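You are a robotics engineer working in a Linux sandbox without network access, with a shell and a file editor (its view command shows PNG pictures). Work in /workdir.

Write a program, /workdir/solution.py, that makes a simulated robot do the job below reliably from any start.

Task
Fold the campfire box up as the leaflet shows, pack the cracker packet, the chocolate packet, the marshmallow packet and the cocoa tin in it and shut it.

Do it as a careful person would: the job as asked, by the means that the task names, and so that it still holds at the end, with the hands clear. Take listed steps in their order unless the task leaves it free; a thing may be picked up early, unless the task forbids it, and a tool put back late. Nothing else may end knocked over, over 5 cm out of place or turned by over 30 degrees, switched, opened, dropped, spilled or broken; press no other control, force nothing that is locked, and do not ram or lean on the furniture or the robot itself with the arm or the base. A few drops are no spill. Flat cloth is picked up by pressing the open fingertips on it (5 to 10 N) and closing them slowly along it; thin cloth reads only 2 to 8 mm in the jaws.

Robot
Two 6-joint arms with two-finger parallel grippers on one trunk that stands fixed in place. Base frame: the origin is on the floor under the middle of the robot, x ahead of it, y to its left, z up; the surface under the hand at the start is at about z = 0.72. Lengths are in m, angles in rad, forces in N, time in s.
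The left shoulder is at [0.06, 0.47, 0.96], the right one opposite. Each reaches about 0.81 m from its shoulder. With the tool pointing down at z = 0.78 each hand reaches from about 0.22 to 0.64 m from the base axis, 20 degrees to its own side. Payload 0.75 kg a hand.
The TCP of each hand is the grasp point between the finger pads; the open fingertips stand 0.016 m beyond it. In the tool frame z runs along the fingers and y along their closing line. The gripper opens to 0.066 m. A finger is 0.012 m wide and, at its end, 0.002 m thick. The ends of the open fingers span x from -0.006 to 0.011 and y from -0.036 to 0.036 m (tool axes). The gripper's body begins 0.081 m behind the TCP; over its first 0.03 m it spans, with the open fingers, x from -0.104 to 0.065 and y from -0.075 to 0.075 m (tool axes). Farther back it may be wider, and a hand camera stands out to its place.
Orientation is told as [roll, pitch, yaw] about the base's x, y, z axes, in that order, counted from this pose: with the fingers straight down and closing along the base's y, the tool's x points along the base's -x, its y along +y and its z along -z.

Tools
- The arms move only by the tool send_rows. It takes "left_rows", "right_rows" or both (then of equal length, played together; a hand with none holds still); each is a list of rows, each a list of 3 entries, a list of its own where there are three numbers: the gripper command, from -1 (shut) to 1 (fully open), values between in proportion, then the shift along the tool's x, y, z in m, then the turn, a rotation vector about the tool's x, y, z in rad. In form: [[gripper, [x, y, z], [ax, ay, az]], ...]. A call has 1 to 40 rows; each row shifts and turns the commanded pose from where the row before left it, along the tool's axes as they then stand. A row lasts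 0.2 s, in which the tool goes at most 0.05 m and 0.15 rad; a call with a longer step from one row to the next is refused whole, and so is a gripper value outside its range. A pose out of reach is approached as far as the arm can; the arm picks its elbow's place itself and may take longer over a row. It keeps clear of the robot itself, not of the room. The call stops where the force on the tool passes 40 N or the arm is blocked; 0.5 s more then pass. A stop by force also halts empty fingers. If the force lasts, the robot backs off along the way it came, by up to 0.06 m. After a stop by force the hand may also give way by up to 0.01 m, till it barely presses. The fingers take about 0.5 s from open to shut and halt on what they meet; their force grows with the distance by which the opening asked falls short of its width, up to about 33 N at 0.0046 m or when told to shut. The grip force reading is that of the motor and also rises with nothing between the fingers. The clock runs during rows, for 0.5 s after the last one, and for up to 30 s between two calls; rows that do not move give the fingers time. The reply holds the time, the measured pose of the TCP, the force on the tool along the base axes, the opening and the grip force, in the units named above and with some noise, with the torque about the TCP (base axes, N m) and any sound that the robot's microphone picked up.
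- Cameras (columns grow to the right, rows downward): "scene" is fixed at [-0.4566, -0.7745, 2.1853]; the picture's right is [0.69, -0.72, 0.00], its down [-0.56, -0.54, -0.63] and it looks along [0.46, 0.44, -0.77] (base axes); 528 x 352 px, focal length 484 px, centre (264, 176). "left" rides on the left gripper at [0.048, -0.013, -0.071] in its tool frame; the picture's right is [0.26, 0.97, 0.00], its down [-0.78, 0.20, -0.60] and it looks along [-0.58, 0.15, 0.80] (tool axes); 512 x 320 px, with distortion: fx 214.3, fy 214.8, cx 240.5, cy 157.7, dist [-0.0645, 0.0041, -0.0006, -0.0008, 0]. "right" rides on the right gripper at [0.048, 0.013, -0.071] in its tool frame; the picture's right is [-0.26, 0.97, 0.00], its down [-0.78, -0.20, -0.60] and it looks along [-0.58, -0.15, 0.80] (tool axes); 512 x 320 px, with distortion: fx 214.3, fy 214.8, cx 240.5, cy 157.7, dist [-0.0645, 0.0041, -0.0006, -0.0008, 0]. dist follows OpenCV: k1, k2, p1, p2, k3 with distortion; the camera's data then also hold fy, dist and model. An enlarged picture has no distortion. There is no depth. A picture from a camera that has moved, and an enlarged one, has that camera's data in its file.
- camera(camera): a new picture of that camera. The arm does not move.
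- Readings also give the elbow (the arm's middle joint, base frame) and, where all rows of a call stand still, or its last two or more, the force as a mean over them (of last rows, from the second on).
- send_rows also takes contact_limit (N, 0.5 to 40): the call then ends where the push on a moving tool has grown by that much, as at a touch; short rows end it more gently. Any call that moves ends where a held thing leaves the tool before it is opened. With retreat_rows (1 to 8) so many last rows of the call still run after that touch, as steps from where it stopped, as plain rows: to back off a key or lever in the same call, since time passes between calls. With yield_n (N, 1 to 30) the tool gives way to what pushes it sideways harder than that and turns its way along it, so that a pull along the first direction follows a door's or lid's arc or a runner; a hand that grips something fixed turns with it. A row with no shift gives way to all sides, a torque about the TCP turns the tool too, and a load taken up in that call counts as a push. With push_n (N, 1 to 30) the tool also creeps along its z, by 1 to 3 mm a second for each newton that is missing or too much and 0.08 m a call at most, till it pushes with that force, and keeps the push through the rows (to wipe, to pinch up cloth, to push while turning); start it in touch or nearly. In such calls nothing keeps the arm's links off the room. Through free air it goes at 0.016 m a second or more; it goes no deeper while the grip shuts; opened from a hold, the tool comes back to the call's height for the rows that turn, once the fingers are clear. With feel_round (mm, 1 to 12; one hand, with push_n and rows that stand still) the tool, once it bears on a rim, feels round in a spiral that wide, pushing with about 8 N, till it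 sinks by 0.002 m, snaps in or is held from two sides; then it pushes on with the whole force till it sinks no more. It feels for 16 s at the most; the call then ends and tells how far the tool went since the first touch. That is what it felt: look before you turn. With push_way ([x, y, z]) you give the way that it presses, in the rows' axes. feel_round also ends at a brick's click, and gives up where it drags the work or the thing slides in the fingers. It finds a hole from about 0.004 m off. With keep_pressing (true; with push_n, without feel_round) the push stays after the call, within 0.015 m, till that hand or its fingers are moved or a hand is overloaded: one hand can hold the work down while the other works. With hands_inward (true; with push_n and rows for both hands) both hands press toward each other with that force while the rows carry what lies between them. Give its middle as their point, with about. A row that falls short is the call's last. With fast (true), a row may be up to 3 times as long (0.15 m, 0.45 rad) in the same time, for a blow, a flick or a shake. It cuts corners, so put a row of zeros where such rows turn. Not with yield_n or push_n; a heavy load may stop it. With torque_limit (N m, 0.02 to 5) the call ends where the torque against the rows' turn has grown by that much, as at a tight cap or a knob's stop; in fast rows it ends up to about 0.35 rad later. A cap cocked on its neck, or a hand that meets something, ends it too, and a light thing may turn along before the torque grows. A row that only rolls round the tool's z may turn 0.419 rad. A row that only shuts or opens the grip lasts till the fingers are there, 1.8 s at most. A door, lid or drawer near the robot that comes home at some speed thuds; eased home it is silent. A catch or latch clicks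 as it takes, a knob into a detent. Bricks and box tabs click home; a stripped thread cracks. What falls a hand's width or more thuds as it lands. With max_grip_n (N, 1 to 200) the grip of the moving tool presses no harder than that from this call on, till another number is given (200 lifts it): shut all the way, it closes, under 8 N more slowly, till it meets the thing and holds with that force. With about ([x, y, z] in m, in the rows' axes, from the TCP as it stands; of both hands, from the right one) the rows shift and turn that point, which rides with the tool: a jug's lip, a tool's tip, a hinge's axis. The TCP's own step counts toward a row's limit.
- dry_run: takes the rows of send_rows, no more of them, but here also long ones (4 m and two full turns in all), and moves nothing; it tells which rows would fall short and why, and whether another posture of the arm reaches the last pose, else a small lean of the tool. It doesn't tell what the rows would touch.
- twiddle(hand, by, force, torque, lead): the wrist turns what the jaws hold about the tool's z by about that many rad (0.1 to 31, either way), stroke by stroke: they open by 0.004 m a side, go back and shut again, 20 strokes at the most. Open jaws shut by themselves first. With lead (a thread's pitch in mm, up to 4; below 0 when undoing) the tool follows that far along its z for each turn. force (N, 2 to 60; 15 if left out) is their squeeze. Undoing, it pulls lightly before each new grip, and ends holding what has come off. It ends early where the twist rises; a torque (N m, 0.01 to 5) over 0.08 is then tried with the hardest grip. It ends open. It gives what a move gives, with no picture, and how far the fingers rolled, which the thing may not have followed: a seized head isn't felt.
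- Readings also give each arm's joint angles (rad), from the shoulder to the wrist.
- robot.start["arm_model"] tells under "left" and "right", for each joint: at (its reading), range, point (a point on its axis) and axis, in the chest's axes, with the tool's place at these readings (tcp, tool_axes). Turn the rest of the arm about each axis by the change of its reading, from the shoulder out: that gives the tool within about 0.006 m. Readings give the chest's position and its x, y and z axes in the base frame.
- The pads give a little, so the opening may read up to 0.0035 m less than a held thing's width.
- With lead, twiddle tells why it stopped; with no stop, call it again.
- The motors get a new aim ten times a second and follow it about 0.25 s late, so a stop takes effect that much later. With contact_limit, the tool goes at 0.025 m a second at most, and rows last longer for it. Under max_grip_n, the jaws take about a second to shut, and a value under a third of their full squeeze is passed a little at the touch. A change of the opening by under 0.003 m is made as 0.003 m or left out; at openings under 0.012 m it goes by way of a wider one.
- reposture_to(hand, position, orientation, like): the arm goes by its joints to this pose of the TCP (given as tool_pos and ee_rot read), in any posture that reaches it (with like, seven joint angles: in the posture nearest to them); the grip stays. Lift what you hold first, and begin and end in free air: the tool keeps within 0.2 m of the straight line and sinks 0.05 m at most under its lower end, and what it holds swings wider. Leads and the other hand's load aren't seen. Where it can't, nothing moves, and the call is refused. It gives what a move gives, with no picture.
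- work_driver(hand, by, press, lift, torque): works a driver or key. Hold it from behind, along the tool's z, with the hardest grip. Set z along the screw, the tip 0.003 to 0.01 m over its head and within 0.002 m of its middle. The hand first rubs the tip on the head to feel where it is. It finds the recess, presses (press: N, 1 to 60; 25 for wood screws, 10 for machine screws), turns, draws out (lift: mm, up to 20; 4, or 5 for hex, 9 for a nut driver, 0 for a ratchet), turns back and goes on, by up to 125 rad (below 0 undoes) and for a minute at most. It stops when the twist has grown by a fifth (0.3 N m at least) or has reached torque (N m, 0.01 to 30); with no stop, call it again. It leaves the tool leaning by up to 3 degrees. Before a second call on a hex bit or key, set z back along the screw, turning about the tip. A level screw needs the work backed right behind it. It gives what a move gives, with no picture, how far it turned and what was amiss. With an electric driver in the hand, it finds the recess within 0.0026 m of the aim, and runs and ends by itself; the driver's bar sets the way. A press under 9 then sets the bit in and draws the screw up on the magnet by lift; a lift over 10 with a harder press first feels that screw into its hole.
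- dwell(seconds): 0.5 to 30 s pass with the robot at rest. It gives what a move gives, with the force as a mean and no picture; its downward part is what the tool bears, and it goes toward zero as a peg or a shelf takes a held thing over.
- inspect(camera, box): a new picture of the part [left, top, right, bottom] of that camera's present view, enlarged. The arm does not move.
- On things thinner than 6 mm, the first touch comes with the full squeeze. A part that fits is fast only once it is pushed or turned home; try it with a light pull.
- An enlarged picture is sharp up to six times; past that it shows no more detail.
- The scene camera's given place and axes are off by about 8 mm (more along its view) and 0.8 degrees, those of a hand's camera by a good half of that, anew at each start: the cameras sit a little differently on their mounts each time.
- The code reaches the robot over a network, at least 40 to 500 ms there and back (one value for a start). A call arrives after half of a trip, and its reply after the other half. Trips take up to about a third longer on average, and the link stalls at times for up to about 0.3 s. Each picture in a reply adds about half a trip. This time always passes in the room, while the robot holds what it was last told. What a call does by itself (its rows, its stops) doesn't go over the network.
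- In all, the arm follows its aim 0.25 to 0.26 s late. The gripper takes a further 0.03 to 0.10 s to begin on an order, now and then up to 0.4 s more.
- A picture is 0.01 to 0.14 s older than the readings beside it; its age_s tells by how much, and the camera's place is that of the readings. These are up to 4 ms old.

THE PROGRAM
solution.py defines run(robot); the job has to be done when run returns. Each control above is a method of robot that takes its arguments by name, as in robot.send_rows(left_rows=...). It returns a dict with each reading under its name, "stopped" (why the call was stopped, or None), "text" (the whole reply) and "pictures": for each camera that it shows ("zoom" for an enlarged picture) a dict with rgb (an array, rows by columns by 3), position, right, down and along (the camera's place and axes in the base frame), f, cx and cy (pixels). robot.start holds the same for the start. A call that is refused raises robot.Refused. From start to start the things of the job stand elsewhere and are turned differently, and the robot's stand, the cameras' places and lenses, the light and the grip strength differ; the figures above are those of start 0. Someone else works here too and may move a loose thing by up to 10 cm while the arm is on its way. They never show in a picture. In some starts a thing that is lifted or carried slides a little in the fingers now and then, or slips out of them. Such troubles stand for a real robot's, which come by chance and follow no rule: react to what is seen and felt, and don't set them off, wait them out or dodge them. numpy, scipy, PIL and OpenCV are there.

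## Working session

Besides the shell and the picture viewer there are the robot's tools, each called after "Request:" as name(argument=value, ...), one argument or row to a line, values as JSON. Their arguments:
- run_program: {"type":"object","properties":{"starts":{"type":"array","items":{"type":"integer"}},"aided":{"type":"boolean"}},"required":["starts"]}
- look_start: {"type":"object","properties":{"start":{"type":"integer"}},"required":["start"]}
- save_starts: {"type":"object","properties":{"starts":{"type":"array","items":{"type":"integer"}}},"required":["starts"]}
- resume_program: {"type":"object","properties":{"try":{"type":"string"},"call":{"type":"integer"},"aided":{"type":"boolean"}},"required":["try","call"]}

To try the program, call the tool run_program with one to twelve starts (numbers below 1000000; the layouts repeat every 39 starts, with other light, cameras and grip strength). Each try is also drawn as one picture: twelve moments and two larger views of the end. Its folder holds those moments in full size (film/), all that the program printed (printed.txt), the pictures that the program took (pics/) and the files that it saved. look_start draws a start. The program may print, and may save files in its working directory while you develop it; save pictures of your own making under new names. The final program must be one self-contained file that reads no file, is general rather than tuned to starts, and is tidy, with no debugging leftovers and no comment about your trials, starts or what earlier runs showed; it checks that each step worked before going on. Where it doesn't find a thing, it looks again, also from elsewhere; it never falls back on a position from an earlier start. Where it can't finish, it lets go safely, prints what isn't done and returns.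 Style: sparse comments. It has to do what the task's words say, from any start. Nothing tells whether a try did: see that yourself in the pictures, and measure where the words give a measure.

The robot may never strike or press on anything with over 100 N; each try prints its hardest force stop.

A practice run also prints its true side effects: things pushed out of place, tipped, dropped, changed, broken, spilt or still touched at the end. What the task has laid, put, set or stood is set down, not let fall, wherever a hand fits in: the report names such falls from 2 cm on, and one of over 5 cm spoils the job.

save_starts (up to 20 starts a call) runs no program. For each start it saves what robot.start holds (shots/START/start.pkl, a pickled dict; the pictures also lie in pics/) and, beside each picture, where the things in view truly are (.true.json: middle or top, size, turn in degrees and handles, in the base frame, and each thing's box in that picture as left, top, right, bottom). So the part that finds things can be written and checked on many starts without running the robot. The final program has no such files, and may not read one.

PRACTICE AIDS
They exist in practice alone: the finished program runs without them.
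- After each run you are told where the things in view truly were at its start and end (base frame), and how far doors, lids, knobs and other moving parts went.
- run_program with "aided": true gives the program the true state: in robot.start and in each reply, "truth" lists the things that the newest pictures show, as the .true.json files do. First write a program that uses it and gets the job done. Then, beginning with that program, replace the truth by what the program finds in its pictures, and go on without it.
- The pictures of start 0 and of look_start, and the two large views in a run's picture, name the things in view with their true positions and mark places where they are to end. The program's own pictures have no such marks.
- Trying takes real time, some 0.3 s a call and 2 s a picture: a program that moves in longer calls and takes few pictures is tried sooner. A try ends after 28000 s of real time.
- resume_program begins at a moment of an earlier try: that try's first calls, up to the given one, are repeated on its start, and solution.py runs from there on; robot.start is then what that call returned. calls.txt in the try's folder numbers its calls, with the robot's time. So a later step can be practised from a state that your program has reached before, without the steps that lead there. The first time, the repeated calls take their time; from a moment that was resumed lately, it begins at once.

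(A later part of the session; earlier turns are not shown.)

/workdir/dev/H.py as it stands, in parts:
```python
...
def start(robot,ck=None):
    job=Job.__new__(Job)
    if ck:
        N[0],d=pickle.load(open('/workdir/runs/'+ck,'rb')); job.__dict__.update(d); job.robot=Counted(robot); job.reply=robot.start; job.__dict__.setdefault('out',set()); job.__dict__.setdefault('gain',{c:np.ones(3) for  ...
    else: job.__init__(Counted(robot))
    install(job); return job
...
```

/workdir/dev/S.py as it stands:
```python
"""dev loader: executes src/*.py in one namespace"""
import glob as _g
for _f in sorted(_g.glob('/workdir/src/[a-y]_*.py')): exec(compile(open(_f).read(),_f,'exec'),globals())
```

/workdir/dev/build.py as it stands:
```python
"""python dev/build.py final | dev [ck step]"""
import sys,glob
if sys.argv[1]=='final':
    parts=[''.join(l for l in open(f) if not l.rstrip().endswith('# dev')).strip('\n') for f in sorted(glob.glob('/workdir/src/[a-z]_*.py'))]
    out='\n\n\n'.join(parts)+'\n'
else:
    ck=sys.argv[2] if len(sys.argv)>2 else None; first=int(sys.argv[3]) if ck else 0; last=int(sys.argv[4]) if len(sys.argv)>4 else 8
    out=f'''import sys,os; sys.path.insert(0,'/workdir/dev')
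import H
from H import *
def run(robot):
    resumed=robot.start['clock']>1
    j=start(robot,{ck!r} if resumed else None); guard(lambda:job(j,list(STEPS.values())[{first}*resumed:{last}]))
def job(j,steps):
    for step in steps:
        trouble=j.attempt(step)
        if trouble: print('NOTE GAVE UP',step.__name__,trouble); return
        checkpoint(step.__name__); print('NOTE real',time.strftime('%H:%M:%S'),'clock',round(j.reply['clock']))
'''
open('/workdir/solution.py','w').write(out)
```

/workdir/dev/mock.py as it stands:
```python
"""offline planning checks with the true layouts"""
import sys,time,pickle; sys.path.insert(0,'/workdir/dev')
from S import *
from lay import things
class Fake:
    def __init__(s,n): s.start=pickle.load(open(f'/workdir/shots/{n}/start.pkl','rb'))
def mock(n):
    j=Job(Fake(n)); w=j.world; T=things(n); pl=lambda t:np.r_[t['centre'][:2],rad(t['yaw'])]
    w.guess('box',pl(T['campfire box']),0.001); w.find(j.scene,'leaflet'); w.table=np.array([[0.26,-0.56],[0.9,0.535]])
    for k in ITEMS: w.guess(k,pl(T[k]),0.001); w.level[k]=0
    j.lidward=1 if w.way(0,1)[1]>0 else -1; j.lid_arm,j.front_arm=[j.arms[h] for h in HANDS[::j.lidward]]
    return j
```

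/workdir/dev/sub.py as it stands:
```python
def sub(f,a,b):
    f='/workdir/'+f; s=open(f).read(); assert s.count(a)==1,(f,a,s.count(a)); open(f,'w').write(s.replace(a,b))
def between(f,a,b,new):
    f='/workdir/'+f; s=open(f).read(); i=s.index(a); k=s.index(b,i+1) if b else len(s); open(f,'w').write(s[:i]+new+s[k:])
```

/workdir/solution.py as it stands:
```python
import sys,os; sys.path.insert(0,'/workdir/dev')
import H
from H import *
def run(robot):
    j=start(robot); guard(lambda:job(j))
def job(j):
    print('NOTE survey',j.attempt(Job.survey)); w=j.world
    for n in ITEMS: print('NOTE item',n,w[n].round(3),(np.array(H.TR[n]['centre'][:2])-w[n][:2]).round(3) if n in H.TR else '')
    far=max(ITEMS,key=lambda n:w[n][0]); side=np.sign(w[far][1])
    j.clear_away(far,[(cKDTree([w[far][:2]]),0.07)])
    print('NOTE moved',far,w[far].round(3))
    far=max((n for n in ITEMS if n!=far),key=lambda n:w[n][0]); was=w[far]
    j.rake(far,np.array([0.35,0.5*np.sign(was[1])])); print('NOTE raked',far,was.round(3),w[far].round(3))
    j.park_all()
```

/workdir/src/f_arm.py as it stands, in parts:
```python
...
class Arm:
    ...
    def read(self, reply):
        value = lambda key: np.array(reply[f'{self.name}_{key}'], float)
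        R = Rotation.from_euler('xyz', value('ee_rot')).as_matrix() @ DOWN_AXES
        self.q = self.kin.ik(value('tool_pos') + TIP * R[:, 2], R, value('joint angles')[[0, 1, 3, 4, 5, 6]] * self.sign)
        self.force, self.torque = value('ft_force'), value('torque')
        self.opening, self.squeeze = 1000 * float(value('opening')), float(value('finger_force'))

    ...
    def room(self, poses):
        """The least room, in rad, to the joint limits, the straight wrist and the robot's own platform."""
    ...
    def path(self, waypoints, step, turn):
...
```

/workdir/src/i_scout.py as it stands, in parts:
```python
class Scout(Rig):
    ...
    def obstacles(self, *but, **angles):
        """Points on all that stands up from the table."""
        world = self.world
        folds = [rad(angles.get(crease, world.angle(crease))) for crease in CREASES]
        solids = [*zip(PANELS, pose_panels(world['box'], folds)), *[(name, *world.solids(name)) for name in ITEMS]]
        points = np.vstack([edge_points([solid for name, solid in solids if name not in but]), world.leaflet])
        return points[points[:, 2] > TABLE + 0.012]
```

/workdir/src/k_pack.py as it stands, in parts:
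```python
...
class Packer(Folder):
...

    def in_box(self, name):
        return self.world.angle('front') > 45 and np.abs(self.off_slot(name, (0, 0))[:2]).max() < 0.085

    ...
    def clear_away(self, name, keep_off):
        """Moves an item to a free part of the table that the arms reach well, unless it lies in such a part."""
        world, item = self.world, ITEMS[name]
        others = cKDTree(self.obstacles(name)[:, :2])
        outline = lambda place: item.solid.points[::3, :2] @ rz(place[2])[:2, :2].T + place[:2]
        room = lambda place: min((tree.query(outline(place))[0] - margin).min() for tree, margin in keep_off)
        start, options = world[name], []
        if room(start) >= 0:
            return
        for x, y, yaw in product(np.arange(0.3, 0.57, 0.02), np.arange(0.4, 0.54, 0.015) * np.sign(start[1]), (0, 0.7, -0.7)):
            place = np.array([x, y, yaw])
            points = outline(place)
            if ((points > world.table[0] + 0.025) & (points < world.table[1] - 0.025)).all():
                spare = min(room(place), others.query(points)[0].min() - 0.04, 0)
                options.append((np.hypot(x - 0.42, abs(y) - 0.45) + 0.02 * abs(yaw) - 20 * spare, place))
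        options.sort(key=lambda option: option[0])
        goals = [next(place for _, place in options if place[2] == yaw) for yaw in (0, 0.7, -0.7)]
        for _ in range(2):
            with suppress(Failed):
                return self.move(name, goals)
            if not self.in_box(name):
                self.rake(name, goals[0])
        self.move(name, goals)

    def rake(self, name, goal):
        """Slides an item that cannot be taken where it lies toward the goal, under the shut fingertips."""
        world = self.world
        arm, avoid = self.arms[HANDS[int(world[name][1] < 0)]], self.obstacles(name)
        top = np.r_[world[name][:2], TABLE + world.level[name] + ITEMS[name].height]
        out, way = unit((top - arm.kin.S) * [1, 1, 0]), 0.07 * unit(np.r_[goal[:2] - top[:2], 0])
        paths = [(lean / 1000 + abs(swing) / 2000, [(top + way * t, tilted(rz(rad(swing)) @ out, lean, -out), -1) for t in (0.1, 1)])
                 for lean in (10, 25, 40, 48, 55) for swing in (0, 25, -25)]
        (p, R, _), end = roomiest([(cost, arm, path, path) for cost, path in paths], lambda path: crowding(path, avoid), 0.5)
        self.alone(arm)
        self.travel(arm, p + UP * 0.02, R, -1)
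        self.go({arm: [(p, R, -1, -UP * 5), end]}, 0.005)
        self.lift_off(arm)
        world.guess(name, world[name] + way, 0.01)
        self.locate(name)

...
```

Request:
run_program(
  starts=[1002,1061,427,1070,1008,1024,1034],
  aided=true,
)

```text
start 1002: the program ran to its end; ended at 143 s after 64 calls; force stops 0; side effects: none; picture: runs/103_start1002/film.png
truly, at the start (base frame, m): campfire box middle [0.466, 0.033, 0.721], turned 169.0 degrees; cracker packet middle [0.55, -0.378, 0.734], turned 12.0 degrees; campfire box inside top [0.465, 0.032, 0.723], turned 169.0 degrees; chocolate packet middle [0.346, -0.366, 0.729], turned 147.0 degrees; marshmallow packet middle [0.717, 0.233, 0.734], turned 90.0 degrees; cocoa tin middle [0.458, 0.337, 0.734], turned -63.0 degrees; campfire box lid middle [0.423, -0.181, 0.721], turned to 0.0 degrees (shut 90.0, open 0.0); campfire box right lid wing middle [0.318, -0.163, 0.721], turned to 0.0 degrees (shut 90.0, open 0.0); campfire box lid flap middle [0.403, -0.281, 0.721], turned to 0.0 degrees (shut 90.0, open 0.0); campfire box back wall middle [0.444, -0.076, 0.721], turned to -0.0 degrees (shut 90.0, open 0.0); campfire box right front ear middle [0.373, 0.166, 0.721], turned to -0.0 degrees (shut 90.0, open 0.0); campfire box right back ear middle [0.33, -0.053, 0.721], turned to 0.0 degrees (shut 90.0, open 0.0); campfire box right side middle [0.351, 0.056, 0.721], turned to 0.0 degrees (shut 90.0, open 0.0); campfire box left lid wing middle [0.527, -0.205, 0.721], turned to 0.0 degrees (shut 90.0, open 0.0); campfire box left back ear middle [0.558, -0.099, 0.721], turned to 0.0 degrees (shut 90.0, open 0.0); campfire box front wall middle [0.487, 0.143,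 0.721], turned to -0.0 degrees (shut 90.0, open 0.0)
truly, at the end (base frame, m): campfire box middle [0.466, 0.033, 0.721], turned 169.0 degrees; cracker packet middle [0.507, -0.405, 0.734], turned 12.0 degrees; campfire box inside top [0.465, 0.032, 0.723], turned 169.0 degrees; chocolate packet middle [0.346, -0.366, 0.729], turned 147.0 degrees; marshmallow packet middle [0.42, 0.442, 0.734], turned 131.0 degrees; cocoa tin middle [0.458, 0.337, 0.734], turned -63.0 degrees; campfire box right lid wing middle [0.318, -0.163, 0.721], turned to 0.0 degrees (shut 90.0, open 0.0); campfire box right back ear middle [0.33, -0.053, 0.721], turned to 0.0 degrees (shut 90.0, open 0.0); campfire box lid flap middle [0.403, -0.281, 0.721], turned to 0.0 degrees (shut 90.0, open 0.0); campfire box lid middle [0.423, -0.181, 0.721], turned to 0.0 degrees (shut 90.0, open 0.0)
truly, parts that move: campfire box lid turns from 90 (shut) to 0 (open) degrees: 0 at the start, 0 to 0 on the way, 0 at the end; campfire box right lid wing turns from 90 (shut) to 0 (open) degrees: 0 at the start, 0 to 0 on the way, 0 at the end; campfire box lid flap turns from 90 (shut) to 0 (open) degrees: 0 at the start, 0 to 0 on the way, 0 at the end; campfire box back wall turns from 90 (shut) to 0 (open) degrees: -0 at the start, -0 to -0 on the way, -0 at the end; campfire box right front ear turns from 90 (shut) to 0 (open) degrees: -0 at the start, -0 to -0 on the way, -0 at the end; campfire box right back ear turns from 90 (shut) to 0 (open) degrees: 0 at the start, 0 to 0 on the way, 0 at the end; campfire box right side turns from 90 (shut) to 0 (open) degrees: 0 at the start, 0 to 0 on the way, 0 at the end; campfire box left lid wing turns from 90 (shut) to 0 (open) degrees: 0 at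 the start, 0 to 0 on the way, 0 at the end

start 1061: the program ran to its end; ended at 151 s after 68 calls; force stops 0; side effects: cracker packet was let fall 2 cm into its place; picture: runs/103_start1061/film.png
truly, at the start (base frame, m): campfire box middle [0.393, -0.123, 0.721], turned 13.0 degrees; cracker packet middle [0.719, -0.278, 0.734], turned 130.0 degrees; campfire box inside top [0.393, -0.122, 0.723], turned 13.0 degrees; chocolate packet middle [0.38, -0.412, 0.729], turned 127.0 degrees; marshmallow packet middle [0.504, 0.336, 0.734], turned 131.0 degrees; cocoa tin middle [0.321, 0.338, 0.734], turned 108.0 degrees; campfire box lid middle [0.344, 0.089, 0.721], turned to 0.0 degrees (shut 90.0, open 0.0); campfire box front wall middle [0.418, -0.232, 0.721], turned to -0.0 degrees (shut 90.0, open 0.0); campfire box wall top middle [0.425, -0.26, 0.721], turned to -0.0 degrees (shut 90.0, open 0.0); campfire box inner wall middle [0.431, -0.287, 0.721], turned to -0.0 degrees (shut 90.0, open 0.0); campfire box left lid wing middle [0.239, 0.069, 0.721], turned to 0.0 degrees (shut 90.0, open 0.0); campfire box back wall middle [0.368, -0.014, 0.721], turned to -0.0 degrees (shut 90.0, open 0.0); campfire box lid flap middle [0.321, 0.189, 0.721], turned to 0.0 degrees (shut 90.0, open 0.0); campfire box right lid wing middle [0.447, 0.116, 0.721], turned to 0.0 degrees (shut 90.0, open 0.0); campfire box left front ear middle [0.305, -0.259, 0.721], turned to -0.0 degrees (shut 90.0, open 0.0); campfire box right front ear middle [0.532, -0.207, 0.721], turned to -0.0 degrees (shut 90.0, open 0.0)
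truly, at the end (base frame, m): campfire box middle [0.393, -0.123, 0.721], turned 13.0 degrees; cracker packet middle [0.467, -0.511, 0.734], turned 41.0 degrees; campfire box inside top [0.393, -0.122, 0.723], turned 13.0 degrees; chocolate packet middle [0.38, -0.412, 0.729], turned 127.0 degrees; marshmallow packet middle [0.467, 0.378, 0.734], turned 131.0 degrees; cocoa tin middle [0.321, 0.338, 0.734], turned 108.0 degrees; campfire box inner wall middle [0.431, -0.287, 0.721], turned to -0.0 degrees (shut 90.0, open 0.0); campfire box left front ear middle [0.305, -0.259, 0.721], turned to -0.0 degrees (shut 90.0, open 0.0); campfire box wall top middle [0.425, -0.26, 0.721], turned to -0.0 degrees (shut 90.0, open 0.0); campfire box front wall middle [0.418, -0.232, 0.721], turned to -0.0 degrees (shut 90.0, open 0.0); scrap tray middle [0.39, 0.94, 0.731], turned 0.0 degrees
truly, parts that move: campfire box lid turns from 90 (shut) to 0 (open) degrees: 0 at the start, 0 to 0 on the way, 0 at the end; campfire box front wall turns from 90 (shut) to 0 (open) degrees: -0 at the start, -0 to -0 on the way, -0 at the end; campfire box wall top turns from 90 (shut) to 0 (open) degrees: -0 at the start, -0 to -0 on the way, -0 at the end; campfire box inner wall turns from 90 (shut) to 0 (open) degrees: -0 at the start, -0 to -0 on the way, -0 at the end; campfire box left lid wing turns from 90 (shut) to 0 (open) degrees: 0 at the start, 0 to 0 on the way, 0 at the end; campfire box back wall turns from 90 (shut) to 0 (open) degrees: -0 at the start, -0 to -0 on the way, -0 at the end; campfire box lid flap turns from 90 (shut) to 0 (open) degrees: 0 at the start, 0 to 0 on the way, 0 at the end; campfire box right lid wing turns from 90 (shut) to 0 (open) degrees: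 0 at the start, 0 to 0 on the way, 0 at the end

start 427: the program ran to its end; ended at 214 s after 86 calls; force stops 0; side effects: none; picture: runs/103_start427/film.png
truly, at the start (base frame, m): campfire box middle [0.437, -0.141, 0.721], turned 31.0 degrees; cracker packet middle [0.691, -0.37, 0.734], turned -124.0 degrees; campfire box inside top [0.436, -0.14, 0.723], turned 31.0 degrees; chocolate packet middle [0.473, -0.421, 0.729], turned -55.0 degrees; marshmallow packet middle [0.555, 0.339, 0.734], turned 90.0 degrees; cocoa tin middle [0.392, 0.217, 0.734], turned -133.0 degrees; campfire box lid middle [0.325, 0.046, 0.721], turned to 0.0 degrees (shut 90.0, open 0.0); campfire box lid flap middle [0.273, 0.134, 0.721], turned to 0.0 degrees (shut 90.0, open 0.0); campfire box right lid wing middle [0.415, 0.103, 0.721], turned to 0.0 degrees (shut 90.0, open 0.0); campfire box left lid wing middle [0.232, -0.006, 0.721], turned to 0.0 degrees (shut 90.0, open 0.0); campfire box back wall middle [0.38, -0.045, 0.721], turned to -0.0 degrees (shut 90.0, open 0.0); campfire box right back ear middle [0.48, 0.014, 0.721], turned to 0.0 degrees (shut 90.0, open 0.0); campfire box left back ear middle [0.28, -0.106, 0.721], turned to 0.0 degrees (shut 90.0, open 0.0); campfire box left side middle [0.337, -0.201, 0.721], turned to 0.0 degrees (shut 90.0, open 0.0); campfire box left front ear middle [0.394, -0.298, 0.721], turned to -0.0 degrees (shut 90.0, open 0.0); campfire box front wall middle [0.494, -0.237, 0.721], turned to -0.0 degrees (shut 90.0, open 0.0)
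truly, at the end (base frame, m): campfire box middle [0.437, -0.141, 0.721], turned 31.0 degrees; cracker packet middle [0.36, -0.48, 0.734], turned -140.0 degrees; campfire box inside top [0.436, -0.14, 0.723], turned 31.0 degrees; chocolate packet middle [0.473, -0.421, 0.729], turned -55.0 degrees; marshmallow packet middle [0.51, 0.377, 0.734], turned 91.0 degrees; cocoa tin middle [0.392, 0.217, 0.734], turned -133.0 degrees; campfire box left back ear middle [0.28, -0.106, 0.721], turned to 0.0 degrees (shut 90.0, open 0.0); campfire box left lid wing middle [0.232, -0.006, 0.721], turned to 0.0 degrees (shut 90.0, open 0.0); campfire box left side middle [0.337, -0.201, 0.721], turned to 0.0 degrees (shut 90.0, open 0.0); scrap tray middle [0.39, 0.89, 0.731], turned 0.0 degrees; campfire box left front ear middle [0.394, -0.298, 0.721], turned to -0.0 degrees (shut 90.0, open 0.0); campfire box back wall middle [0.38, -0.045, 0.721], turned to -0.0 degrees (shut 90.0, open 0.0); campfire box lid middle [0.325, 0.046, 0.721], turned to 0.0 degrees (shut 90.0, open 0.0)
truly, parts that move: campfire box lid turns from 90 (shut) to 0 (open) degrees: 0 at the start, 0 to 0 on the way, 0 at the end; campfire box lid flap turns from 90 (shut) to 0 (open) degrees: 0 at the start, 0 to 0 on the way, 0 at the end; campfire box right lid wing turns from 90 (shut) to 0 (open) degrees: 0 at the start, 0 to 0 on the way, 0 at the end; campfire box left lid wing turns from 90 (shut) to 0 (open) degrees: 0 at the start, 0 to 0 on the way, 0 at the end; campfire box back wall turns from 90 (shut) to 0 (open) degrees: -0 at the start, -0 to -0 on the way, -0 at the end; campfire box right back ear turns from 90 (shut) to 0 (open) degrees: 0 at the start, 0 to 0 on the way, 0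 at the end; campfire box left back ear turns from 90 (shut) to 0 (open) degrees: 0 at the start, 0 to 0 on the way, 0 at the end; campfire box left side turns from 90 (shut) to 0 (open) degrees: 0 at the start, 0 to 0 on the way, 0 at the end

start 1070: the program ran to its end; ended at 155 s after 66 calls; force stops 0; side effects: none; picture: runs/103_start1070/film.png
truly, at the start (base frame, m): campfire box middle [0.449, -0.212, 0.721], turned 2.0 degrees; cracker packet middle [0.315, -0.426, 0.734], turned -164.0 degrees; campfire box inside top [0.449, -0.21, 0.723], turned 2.0 degrees; chocolate packet middle [0.46, -0.536, 0.729], turned 66.0 degrees; marshmallow packet middle [0.367, 0.191, 0.734], turned 79.0 degrees; cocoa tin middle [0.273, 0.277, 0.734], turned -155.0 degrees; campfire box left front ear middle [0.336, -0.328, 0.721], turned to -0.0 degrees (shut 90.0, open 0.0); campfire box inner wall middle [0.454, -0.38, 0.721], turned to -0.0 degrees (shut 90.0, open 0.0); campfire box wall top middle [0.453, -0.352, 0.721], turned to -0.0 degrees (shut 90.0, open 0.0); campfire box front wall middle [0.452, -0.324, 0.721], turned to -0.0 degrees (shut 90.0, open 0.0); campfire box left side middle [0.332, -0.215, 0.721], turned to 0.0 degrees (shut 90.0, open 0.0); campfire box left lid wing middle [0.336, 0.006, 0.721], turned to 0.0 degrees (shut 90.0, open 0.0); campfire box right front ear middle [0.569, -0.321, 0.721], turned to -0.0 degrees (shut 90.0, open 0.0); campfire box left back ear middle [0.329, -0.104, 0.721], turned to 0.0 degrees (shut 90.0, open 0.0); campfire box lid middle [0.443, 0.006, 0.721], turned to 0.0 degrees (shut 90.0, open 0.0); campfire box right side middle [0.566, -0.209, 0.721], turned to 0.0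 degrees (shut 90.0, open 0.0)
truly, at the end (base frame, m): campfire box middle [0.449, -0.212, 0.722], turned 2.0 degrees; cracker packet middle [0.315, -0.426, 0.734], turned -164.0 degrees; campfire box inside top [0.449, -0.21, 0.723], turned 2.0 degrees; chocolate packet middle [0.468, -0.425, 0.731], turned 40.0 degrees; marshmallow packet middle [0.365, 0.244, 0.734], turned 78.0 degrees; cocoa tin middle [0.273, 0.277, 0.734], turned -155.0 degrees; campfire box inner wall middle [0.454, -0.38, 0.722], turned to -0.0 degrees (shut 90.0, open 0.0); campfire box left front ear middle [0.336, -0.328, 0.722], turned to -0.0 degrees (shut 90.0, open 0.0); campfire box wall top middle [0.453, -0.352, 0.722], turned to -0.0 degrees (shut 90.0, open 0.0); campfire box front wall middle [0.452, -0.324, 0.722], turned to 0.0 degrees (shut 90.0, open 0.0); campfire box left lid wing middle [0.336, 0.006, 0.721], turned to 0.0 degrees (shut 90.0, open 0.0); campfire box left side middle [0.332, -0.215, 0.722], turned to -0.0 degrees (shut 90.0, open 0.0); campfire box right front ear middle [0.569, -0.321, 0.722], turned to -0.0 degrees (shut 90.0, open 0.0); campfire box lid flap middle [0.44, 0.108, 0.721], turned to 0.0 degrees (shut 90.0, open 0.0)
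truly, parts that move: campfire box left front ear turns from 90 (shut) to 0 (open) degrees: -0 at the start, -0 to -0 on the way, -0 at the end; campfire box inner wall turns from 90 (shut) to 0 (open) degrees: -0 at the start, -0 to -0 on the way, -0 at the end; campfire box wall top turns from 90 (shut) to 0 (open) degrees: -0 at the start, -0 to -0 on the way, -0 at the end; campfire box front wall turns from 90 (shut) to 0 (open) degrees: -0 at the start, -0 to -0 on the way, 0 at the end; campfire box left side turns from 90 (shut) to 0 (open) degrees: 0 at the start, 0 to 0 on the way, -0 at the end; campfire box left lid wing turns from 90 (shut) to 0 (open) degrees: 0 at the start, 0 to 0 on the way, 0 at the end; campfire box right front ear turns from 90 (shut) to 0 (open) degrees: -0 at the start, -0 to -0 on the way, -0 at the end; campfire box left back ear turns from 90 (shut) to 0 (open) degrees: 0 at the start, 0 to 0 on the way, 0 at the end

start 1008: the program ran to its end; ended at 150 s after 64 calls; force stops 0; side effects: none; picture: runs/103_start1008/film.png
truly, at the start (base frame, m): campfire box middle [0.43, -0.004, 0.721], turned 16.0 degrees; cracker packet middle [0.408, -0.323, 0.734], turned 132.0 degrees; campfire box inside top [0.429, -0.003, 0.723], turned 16.0 degrees; chocolate packet middle [0.609, -0.375, 0.729], turned 95.0 degrees; marshmallow packet middle [0.688, 0.311, 0.734], turned -101.0 degrees; cocoa tin middle [0.445, 0.444, 0.734], turned -163.0 degrees; campfire box left front ear middle [0.35, -0.145, 0.721], turned to -0.0 degrees (shut 90.0, open 0.0); campfire box wall top middle [0.469, -0.139, 0.721], turned to -0.0 degrees (shut 90.0, open 0.0); campfire box inner wall middle [0.477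, -0.166, 0.721], turned to -0.0 degrees (shut 90.0, open 0.0); campfire box front wall middle [0.461, -0.112, 0.721], turned to -0.0 degrees (shut 90.0, open 0.0); campfire box left side middle [0.318, -0.037, 0.721], turned to 0.0 degrees (shut 90.0, open 0.0); campfire box right front ear middle [0.573, -0.079, 0.721], turned to -0.0 degrees (shut 90.0, open 0.0); campfire box left lid wing middle [0.265, 0.178, 0.721], turned to 0.0 degrees (shut 90.0, open 0.0); campfire box lid middle [0.368, 0.205, 0.721], turned to 0.0 degrees (shut 90.0, open 0.0); campfire box left back ear middle [0.287, 0.069, 0.721], turned to 0.0 degrees (shut 90.0, open 0.0); campfire box back wall middle [0.398, 0.103, 0.721], turned to -0.0 degrees (shut 90.0, open 0.0)
truly, at the end (base frame, m): campfire box middle [0.43, -0.004, 0.721], turned 16.0 degrees; cracker packet middle [0.408, -0.323, 0.734], turned 132.0 degrees; campfire box inside top [0.429, -0.003, 0.723], turned 16.0 degrees; chocolate packet middle [0.562, -0.4, 0.729], turned 95.0 degrees; marshmallow packet middle [0.379, 0.506, 0.734], turned -140.0 degrees; cocoa tin middle [0.445, 0.444, 0.734], turned -163.0 degrees; campfire box left lid wing middle [0.265, 0.178, 0.721], turned to 0.0 degrees (shut 90.0, open 0.0); campfire box left back ear middle [0.287, 0.069, 0.721], turned to 0.0 degrees (shut 90.0, open 0.0); campfire box lid flap middle [0.339, 0.303, 0.721], turned to 0.0 degrees (shut 90.0, open 0.0); campfire box lid middle [0.368, 0.205, 0.721], turned to 0.0 degrees (shut 90.0, open 0.0); campfire box back wall middle [0.398, 0.103, 0.721], turned to -0.0 degrees (shut 90.0, open 0.0); campfire box left side middle [0.318, -0.037, 0.721], turned to 0.0 degrees (shut 90.0, open 0.0); long log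 middle [0.394, -0.94, 0.729], turned 0.0 degrees
truly, parts that move: campfire box left front ear turns from 90 (shut) to 0 (open) degrees: -0 at the start, -0 to -0 on the way, -0 at the end; campfire box wall top turns from 90 (shut) to 0 (open) degrees: -0 at the start, -0 to -0 on the way, -0 at the end; campfire box inner wall turns from 90 (shut) to 0 (open) degrees: -0 at the start, -0 to -0 on the way, -0 at the end; campfire box front wall turns from 90 (shut) to 0 (open) degrees: -0 at the start, -0 to -0 on the way, -0 at the end; campfire box left side turns from 90 (shut) to 0 (open) degrees: 0 at the start, 0 to 0 on the way, 0 at the end; campfire box right front ear turns from 90 (shut) to 0 (open) degrees: -0 at the start, -0 to -0 on the way, -0 at the end; campfire box left lid wing turns from 90 (shut) to 0 (open) degrees: 0 at the start, 0 to 0 on the way, 0 at the end; campfire box lid turns from 90 (shut) to 0 (open) degrees: 0 at the start, 0 to 0 on the way, 0 at the end

start 1024: the program ran to its end; ended at 135 s after 63 calls; force stops 0; side effects: none; picture: runs/103_start1024/film.png
truly, at the start (base frame, m): campfire box middle [0.377, -0.041, 0.721], turned -5.0 degrees; cracker packet middle [0.684, -0.338, 0.734], turned 48.0 degrees; campfire box inside top [0.378, -0.039, 0.723], turned -5.0 degrees; chocolate packet middle [0.376, -0.333, 0.729], turned 48.0 degrees; marshmallow packet middle [0.522, 0.396, 0.734], turned 176.0 degrees; cocoa tin middle [0.31, 0.348, 0.734], turned -38.0 degrees; campfire box wall top middle [0.364, -0.18, 0.721], turned to -0.0 degrees (shut 90.0, open 0.0); campfire box front wall middle [0.367, -0.152, 0.721], turned to -0.0 degrees (shut 90.0, open 0.0); campfire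 box inner wall middle [0.362, -0.208, 0.721], turned to -0.0 degrees (shut 90.0, open 0.0); campfire box right front ear middle [0.483, -0.164, 0.721], turned to -0.0 degrees (shut 90.0, open 0.0); campfire box left front ear middle [0.251, -0.142, 0.721], turned to -0.0 degrees (shut 90.0, open 0.0); campfire box left lid wing middle [0.292, 0.19, 0.721], turned to 0.0 degrees (shut 90.0, open 0.0); campfire box left back ear middle [0.272, 0.081, 0.721], turned to 0.0 degrees (shut 90.0, open 0.0); campfire box lid middle [0.398, 0.176, 0.721], turned to 0.0 degrees (shut 90.0, open 0.0); campfire box back wall middle [0.388, 0.07, 0.721], turned to -0.0 degrees (shut 90.0, open 0.0); campfire box right side middle [0.494, -0.052, 0.721], turned to 0.0 degrees (shut 90.0, open 0.0)
truly, at the end (base frame, m): campfire box middle [0.377, -0.041, 0.721], turned -5.0 degrees; cracker packet middle [0.426, -0.441, 0.734], turned 40.0 degrees; campfire box inside top [0.378, -0.039, 0.723], turned -5.0 degrees; chocolate packet middle [0.376, -0.333, 0.729], turned 48.0 degrees; marshmallow packet middle [0.475, 0.427, 0.734], turned 176.0 degrees; cocoa tin middle [0.31, 0.348, 0.734], turned -38.0 degrees; campfire box inner wall middle [0.362, -0.208, 0.721], turned to -0.0 degrees (shut 90.0, open 0.0); campfire box wall top middle [0.364, -0.18, 0.721], turned to -0.0 degrees (shut 90.0, open 0.0); campfire box front wall middle [0.367, -0.152, 0.721], turned to -0.0 degrees (shut 90.0, open 0.0); campfire box lid flap middle [0.408, 0.278, 0.721], turned to 0.0 degrees (shut 90.0, open 0.0); campfire box left front ear middle [0.251, -0.142, 0.721], turned to -0.0 degrees (shut 90.0, open 0.0); campfire box right front ear middle [0.483, -0.164, 0.721], turned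 to -0.0 degrees (shut 90.0, open 0.0); scrap tray middle [0.39, 0.94, 0.731], turned 0.0 degrees
truly, parts that move: campfire box wall top turns from 90 (shut) to 0 (open) degrees: -0 at the start, -0 to -0 on the way, -0 at the end; campfire box front wall turns from 90 (shut) to 0 (open) degrees: -0 at the start, -0 to -0 on the way, -0 at the end; campfire box inner wall turns from 90 (shut) to 0 (open) degrees: -0 at the start, -0 to -0 on the way, -0 at the end; campfire box right front ear turns from 90 (shut) to 0 (open) degrees: -0 at the start, -0 to -0 on the way, -0 at the end; campfire box left front ear turns from 90 (shut) to 0 (open) degrees: -0 at the start, -0 to -0 on the way, -0 at the end; campfire box left lid wing turns from 90 (shut) to 0 (open) degrees: 0 at the start, 0 to 0 on the way, 0 at the end; campfire box left back ear turns from 90 (shut) to 0 (open) degrees: 0 at the start, 0 to 0 on the way, 0 at the end; campfire box lid turns from 90 (shut) to 0 (open) degrees: 0 at the start, 0 to 0 on the way, 0 at the end

start 1034: the program ran to its end; ended at 140 s after 63 calls; force stops 0; side effects: none; picture: runs/103_start1034/film.png
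truly, at the start (base frame, m): campfire box middle [0.46, -0.149, 0.721], turned 12.0 degrees; cracker packet middle [0.687, -0.315, 0.734], turned -157.0 degrees; campfire box inside top [0.459, -0.147, 0.723], turned 12.0 degrees; chocolate packet middle [0.37, -0.401, 0.729], turned 119.0 degrees; marshmallow packet middle [0.471, 0.347, 0.734], turned -118.0 degrees; cocoa tin middle [0.328, 0.217, 0.734], turned 98.0 degrees; campfire box left front ear middle [0.368, -0.283, 0.721], turned to -0.0 degrees (shut 90.0, open 0.0); campfire box left side middle [0.345, -0.172, 0.721], turned to 0.0 degrees (shut 90.0, open 0.0); campfire box left lid wing middle [0.31, 0.047, 0.721], turned to 0.0 degrees (shut 90.0, open 0.0); campfire box lid middle [0.415, 0.065, 0.721], turned to 0.0 degrees (shut 90.0, open 0.0); campfire box lid flap middle [0.395, 0.165, 0.721], turned to 0.0 degrees (shut 90.0, open 0.0); campfire box front wall middle [0.482, -0.258, 0.721], turned to -0.0 degrees (shut 90.0, open 0.0); campfire box left back ear middle [0.323, -0.064, 0.721], turned to 0.0 degrees (shut 90.0, open 0.0); campfire box back wall middle [0.437, -0.039, 0.721], turned to -0.0 degrees (shut 90.0, open 0.0); campfire box wall top middle [0.488, -0.286, 0.721], turned to -0.0 degrees (shut 90.0, open 0.0); campfire box inner wall middle [0.494, -0.313, 0.721], turned to -0.0 degrees (shut 90.0, open 0.0)
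truly, at the end (base frame, m): campfire box middle [0.46, -0.149, 0.721], turned 12.0 degrees; cracker packet middle [0.461, -0.489, 0.734], turned -140.0 degrees; campfire box inside top [0.459, -0.147, 0.723], turned 12.0 degrees; chocolate packet middle [0.37, -0.401, 0.729], turned 119.0 degrees; marshmallow packet middle [0.436, 0.394, 0.734], turned -118.0 degrees; cocoa tin middle [0.328, 0.217, 0.734], turned 98.0 degrees; campfire box left side middle [0.345, -0.172, 0.721], turned to 0.0 degrees (shut 90.0, open 0.0); campfire box left back ear middle [0.323, -0.064, 0.721], turned to 0.0 degrees (shut 90.0, open 0.0); campfire box left front ear middle [0.368, -0.283, 0.721], turned to -0.0 degrees (shut 90.0, open 0.0); campfire box left lid wing middle [0.31, 0.047, 0.721], turned to 0.0 degrees (shut 90.0, open 0.0); scrap tray middle [0.39, 0.94, 0.731], turned 0.0 degrees
truly, parts that move: campfire box left front ear turns from 90 (shut) to 0 (open) degrees: -0 at the start, -0 to -0 on the way, -0 at the end; campfire box left side turns from 90 (shut) to 0 (open) degrees: 0 at the start, 0 to 0 on the way, 0 at the end; campfire box left lid wing turns from 90 (shut) to 0 (open) degrees: 0 at the start, 0 to 0 on the way, 0 at the end; campfire box lid turns from 90 (shut) to 0 (open) degrees: 0 at the start, 0 to 0 on the way, 0 at the end; campfire box lid flap turns from 90 (shut) to 0 (open) degrees: 0 at the start, 0 to 0 on the way, 0 at the end; campfire box front wall turns from 90 (shut) to 0 (open) degrees: -0 at the start, -0 to -0 on the way, -0 at the end; campfire box left back ear turns from 90 (shut) to 0 (open) degrees: 0 at the start, 0 to 0 on the way, 0 at the end; campfire box back wall turns from 90 (shut) to 0 (open) degrees: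 -0 at the start, -0 to -0 on the way, -0 at the end
```

```bash
cd /workdir; for d in runs/103_*; do echo $d; grep -E "NOTE (item|trouble|survey)|Error|ERR" $d/out.txt | sed 's/NOTE //; s/item //; s/ packet//' | cut -c1-100 | tr '\n' ';'; echo; done;  awk '/NOTE item cocoa/{f=1} f' runs/103_start1061/out.txt | sed 's/b\[.*\]  *$//' | cut -c1-130 | head -32
```

```text
runs/103_start1002
survey None;cracker [ 0.546 -0.375  0.217] [ 0.004 -0.003];chocolate [ 0.342 -0.362  2.56 ] [ 0.004 -0.004];marshmallow [0.715 0.237 1.549] [ 0.002 -0.004];cocoa tin [0.456 0.338 0.   ] [ 0.002 -0.001];
runs/103_start1008
survey None;cracker [ 0.403 -0.328  2.318] [0.005 0.005];chocolate [ 0.603 -0.38   1.658] [0.006 0.005];marshmallow [0.696 0.305 1.385] [-0.008  0.006];cocoa tin [0.45 0.44 0.  ] [-0.005  0.004];
runs/103_start1024
survey None;cracker [ 0.671 -0.345  0.844] [0.013 0.007];chocolate [ 0.366 -0.338  0.838] [0.01  0.005];marshmallow [ 0.517  0.39  -0.097] [0.005 0.006];cocoa tin [0.306 0.343 0.   ] [0.004 0.005];
runs/103_start1034
survey None;cracker [ 0.676 -0.319  0.384] [0.011 0.004];chocolate [ 0.371 -0.401  2.073] [-0.001 -0.   ];marshmallow [0.471 0.347 4.258] [ 0. -0.];cocoa tin [0.33  0.217 0.   ] [-0.002 -0.   ];
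runs/103_start1061
survey None;cracker [ 0.714 -0.284  2.061] [0.005 0.006];chocolate [ 0.38  -0.412  2.224] [0. 0.];marshmallow [0.502 0.338 2.298] [ 0.002 -0.002];cocoa tin [0.321 0.341 0.   ] [ 0.    -0.003];#55 127 move r[-21 -388 53] e[0.0 0.0 0.0] F[2 -1 1] o41  b[1 0 -0] ERR stopped in row 19 (right han;
runs/103_start1070
survey None;cracker [ 0.31  -0.433  0.276] [0.005 0.007];chocolate [ 0.454 -0.543  1.163] [0.006 0.007];marshmallow [0.365 0.184 4.516] [0.002 0.007];cocoa tin [0.274 0.268 0.   ] [-0.001  0.009];
runs/103_start427
survey None;cracker [ 0.683 -0.368  0.973] [ 0.008 -0.002];chocolate [ 0.468 -0.42   2.182] [ 0.005 -0.001];marshmallow [0.554 0.34  1.608] [ 0.001 -0.001];cocoa tin [0.39  0.218 0.   ] [ 0.002 -0.001];
NOTE item cocoa tin [0.321 0.341 0.   ] [ 0.    -0.003]
#38 93 travel:rake r[270 -230 48] e[1.1 3.7 0.1] F[-11 1 3] o0  
#39 97 rake r[217 -256 32] e[4.1 5.9 4.1] F[10 -1 3] o0  
#40 99 lift_off r[215 -255 48] e[-2.1 1.0 -3.7] F[4 -0 -6] o0  
#41 104 travel:park r[-196 -423 212] e[-0.6 0.4 1.5] F[5 -2 -1] o0  
  VIEW 42 scene ok n94 1.00 cracker packet err[-0 2 0] |  b[1 0 -0]
#43 111 travel:pick r[234 -250 79] e[1.8 -0.3 0.8] F[-15 -1 1] o66  
  VIEW 44 right ok n77 1.00 cracker packet err[-2 1 0] |  b[1 0 -0]
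#45 113 pick r[226 -250 38] e[-4.6 0.4 -5.3] F[-11 -0 2] o66  
  VIEW 46 right ok n78 1.00 cracker packet err[-2 1 0] |  b[1 0 -0]
#47 114 trace r[227 -251 38] e[-3.4 -0.6 -5.3] F[-6 -0 1] o66  
#48 115 trace r[234 -251 47] e[0.7 -1.0 0.9] F[-13 -1 2] o66  
#49 116 trace r[231 -251 36] e[-0.3 -1.4 -1.5] F[4 -0 2] o66  
#50 117 trace r[228 -250 28] e[-2.8 -1.2 -3.5] F[-12 -1 2] o66  
#51 118 trace r[234 -250 26] e[1.3 -1.1 1.4] F[-13 -1 2] o66  
#52 119 trace r[230 -250 14] e[-0.3 -0.6 0.7] F[2 1 2] o66  
#53 grip o57.0 S4 Fz3  
#54 122 move r[231 -249 54] e[0.1 0.9 1.0] F[10 -0 -4] o57  
#55 127 move r[-21 -388 53] e[0.0 0.0 0.0] F[2 -1 1] o41  b[1 0 -0] ERR stopped in row 19 (right hand): the held thing left the to
#56 grip o47.0 S0 Fz0  
#57 129 trace r[-20 -388 63] e[1.0 0.4 -0.3] F[-1 -0 -6] o47  
#58 130 trace r[-16 -389 82] e[5.1 -0.4 4.2] F[1 -0 -4] o47  
#59 132 trace r[-19 -388 116] e[5.0 -0.3 6.0] F[-0 -0 -5] o47  
  VIEW 60 right ok n77 1.00 cracker packet err[-2 -1 0] |  b[1 0 -0]
NOTE moved cracker packet [ 0.465 -0.512  0.719]
#61 133 travel:park r[-20 -389 124] e[4.3 -0.5 5.5] F[1 0 -6] o47  
#63 137 travel:park r[-192 -425 211] e[1.2 -1.0 0.7] F[4 -3 0] o47  
#64 141 travel:rake l[209 430 48] e[0.4 -0.4 0.4] F[2 -1 3] o0  
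#65 146 rake l[179 481 30] e[2.5 -3.6 2.0] F[8 -5 3] o0  
#66 147 lift_off l[180 481 50] e[0.5 -0.0 -0.3] F[-2 1 -5] o0  
#67 151 travel:park l[71 706 212] e[0.2 0.5 1.7] F[5 1 1] o0  
  VIEW 68 scene ok n68 1.00 marshmallow packet err[-3 1 2] |  b[2 1 -0]
```

```bash
cd /workdir; cat > /tmp/e.py <<'EOF'
import sys; sys.path.insert(0,'dev')
from sub import *
sub('src/k_pack.py','''        if room(start) >= 0:
''','''        if room(start) >= 0 and np.linalg.norm(start[:2] - self.nearest(name).kin.S[:2]) < 0.59:
''')
sub('src/k_pack.py','''self.arms[HANDS[int(world[name][1] < 0)]], self.obstacles(name)''','''self.nearest(name), self.obstacles(name)''')
sub('src/k_pack.py','''    def in_box(self, name):''','''    def nearest(self, name):
        return self.arms[HANDS[int(self.world[name][1] < 0)]]

    def in_box(self, name):''')
EOF
python /tmp/e.py; python dev/fuzz.py "[0,8,27,37]" 0.02 2>&1 | grep -v NOTE | tail; python dev/build.py final; python -c "import ast,sys; ast.parse(open('solution.py').read())"; python -m pyflakes solution.py 2>&1 | head; grep -n "print\|NOTE\|open(" solution.py; awk 'length>140' solution.py | wc -l; wc -l solution.py; rm -rf /tmp/src_bak_104; cp -r src /tmp/src_bak_104; cp solution.py dev/solution_104.py; python -c "print([(n,n%39) for n in (2036,2055,2065,2038,2061,2048,2029,2042,2051,2057,2031,2040)])"
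```

```text
               ~~~~~~~~~~~^^^^^^^^^^^^^^^^^^^^^^^^^^^^^^^^^^^^^^^^^^^^^^^^^^^^^^^^^^^^^^^^^^^^^^^^^^^^^^^^^^^^^^^^^^^^^^^^^^^^^^
  File "/workdir/dev/fuzz.py", line 30, in choose
    if 'is_shut' in fn: k=0 if state.get('tucked') and not bad(10) else rng.integers(1,len(sup)) if state.get('tucked') or bad(5) else 1
                                                                        ~~~~~~~~~~~~^^^^^^^^^^^^
  File "numpy/random/_generator.pyx", line 677, in numpy.random._generator.Generator.integers
  File "numpy/random/_bounded_integers.pyx", line 1334, in numpy.random._bounded_integers._rand_int64
ValueError: low >= high

27/27  826 calls
37/37  715 calls
python3.13: No module named pyflakes
1948:            print(f'Stopped: {trouble}. Not done: {", ".join(list(STEPS)[done:])}.')
1950:    print('The box is folded, packed and shut.')
3
1950 solution.py
[(2036, 8), (2055, 27), (2065, 37), (2038, 10), (2061, 33), (2048, 20), (2029, 1), (2042, 14), (2051, 23), (2057, 29), (2031, 3), (2040, 12)]
```

```bash
cd /workdir; python - <<'EOF'
import sys; sys.path.insert(0,'dev')
from sub import *
sub('dev/fuzz.py',"        if 'is_shut' in fn: k=","        if 'is_shut' in fn and len(sup)==1:\n            if not state.get('tucked') or bad(10): return False\n        elif 'is_shut' in fn: k=")
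EOF
python dev/fuzz.py "[0,8,13]" 0.02 2>&1 | grep -v NOTE | tail -5; cmp solution.py dev/solution_104.py
```

```text
0/0  855 calls
8/8  753 calls
13/13  787 calls
```

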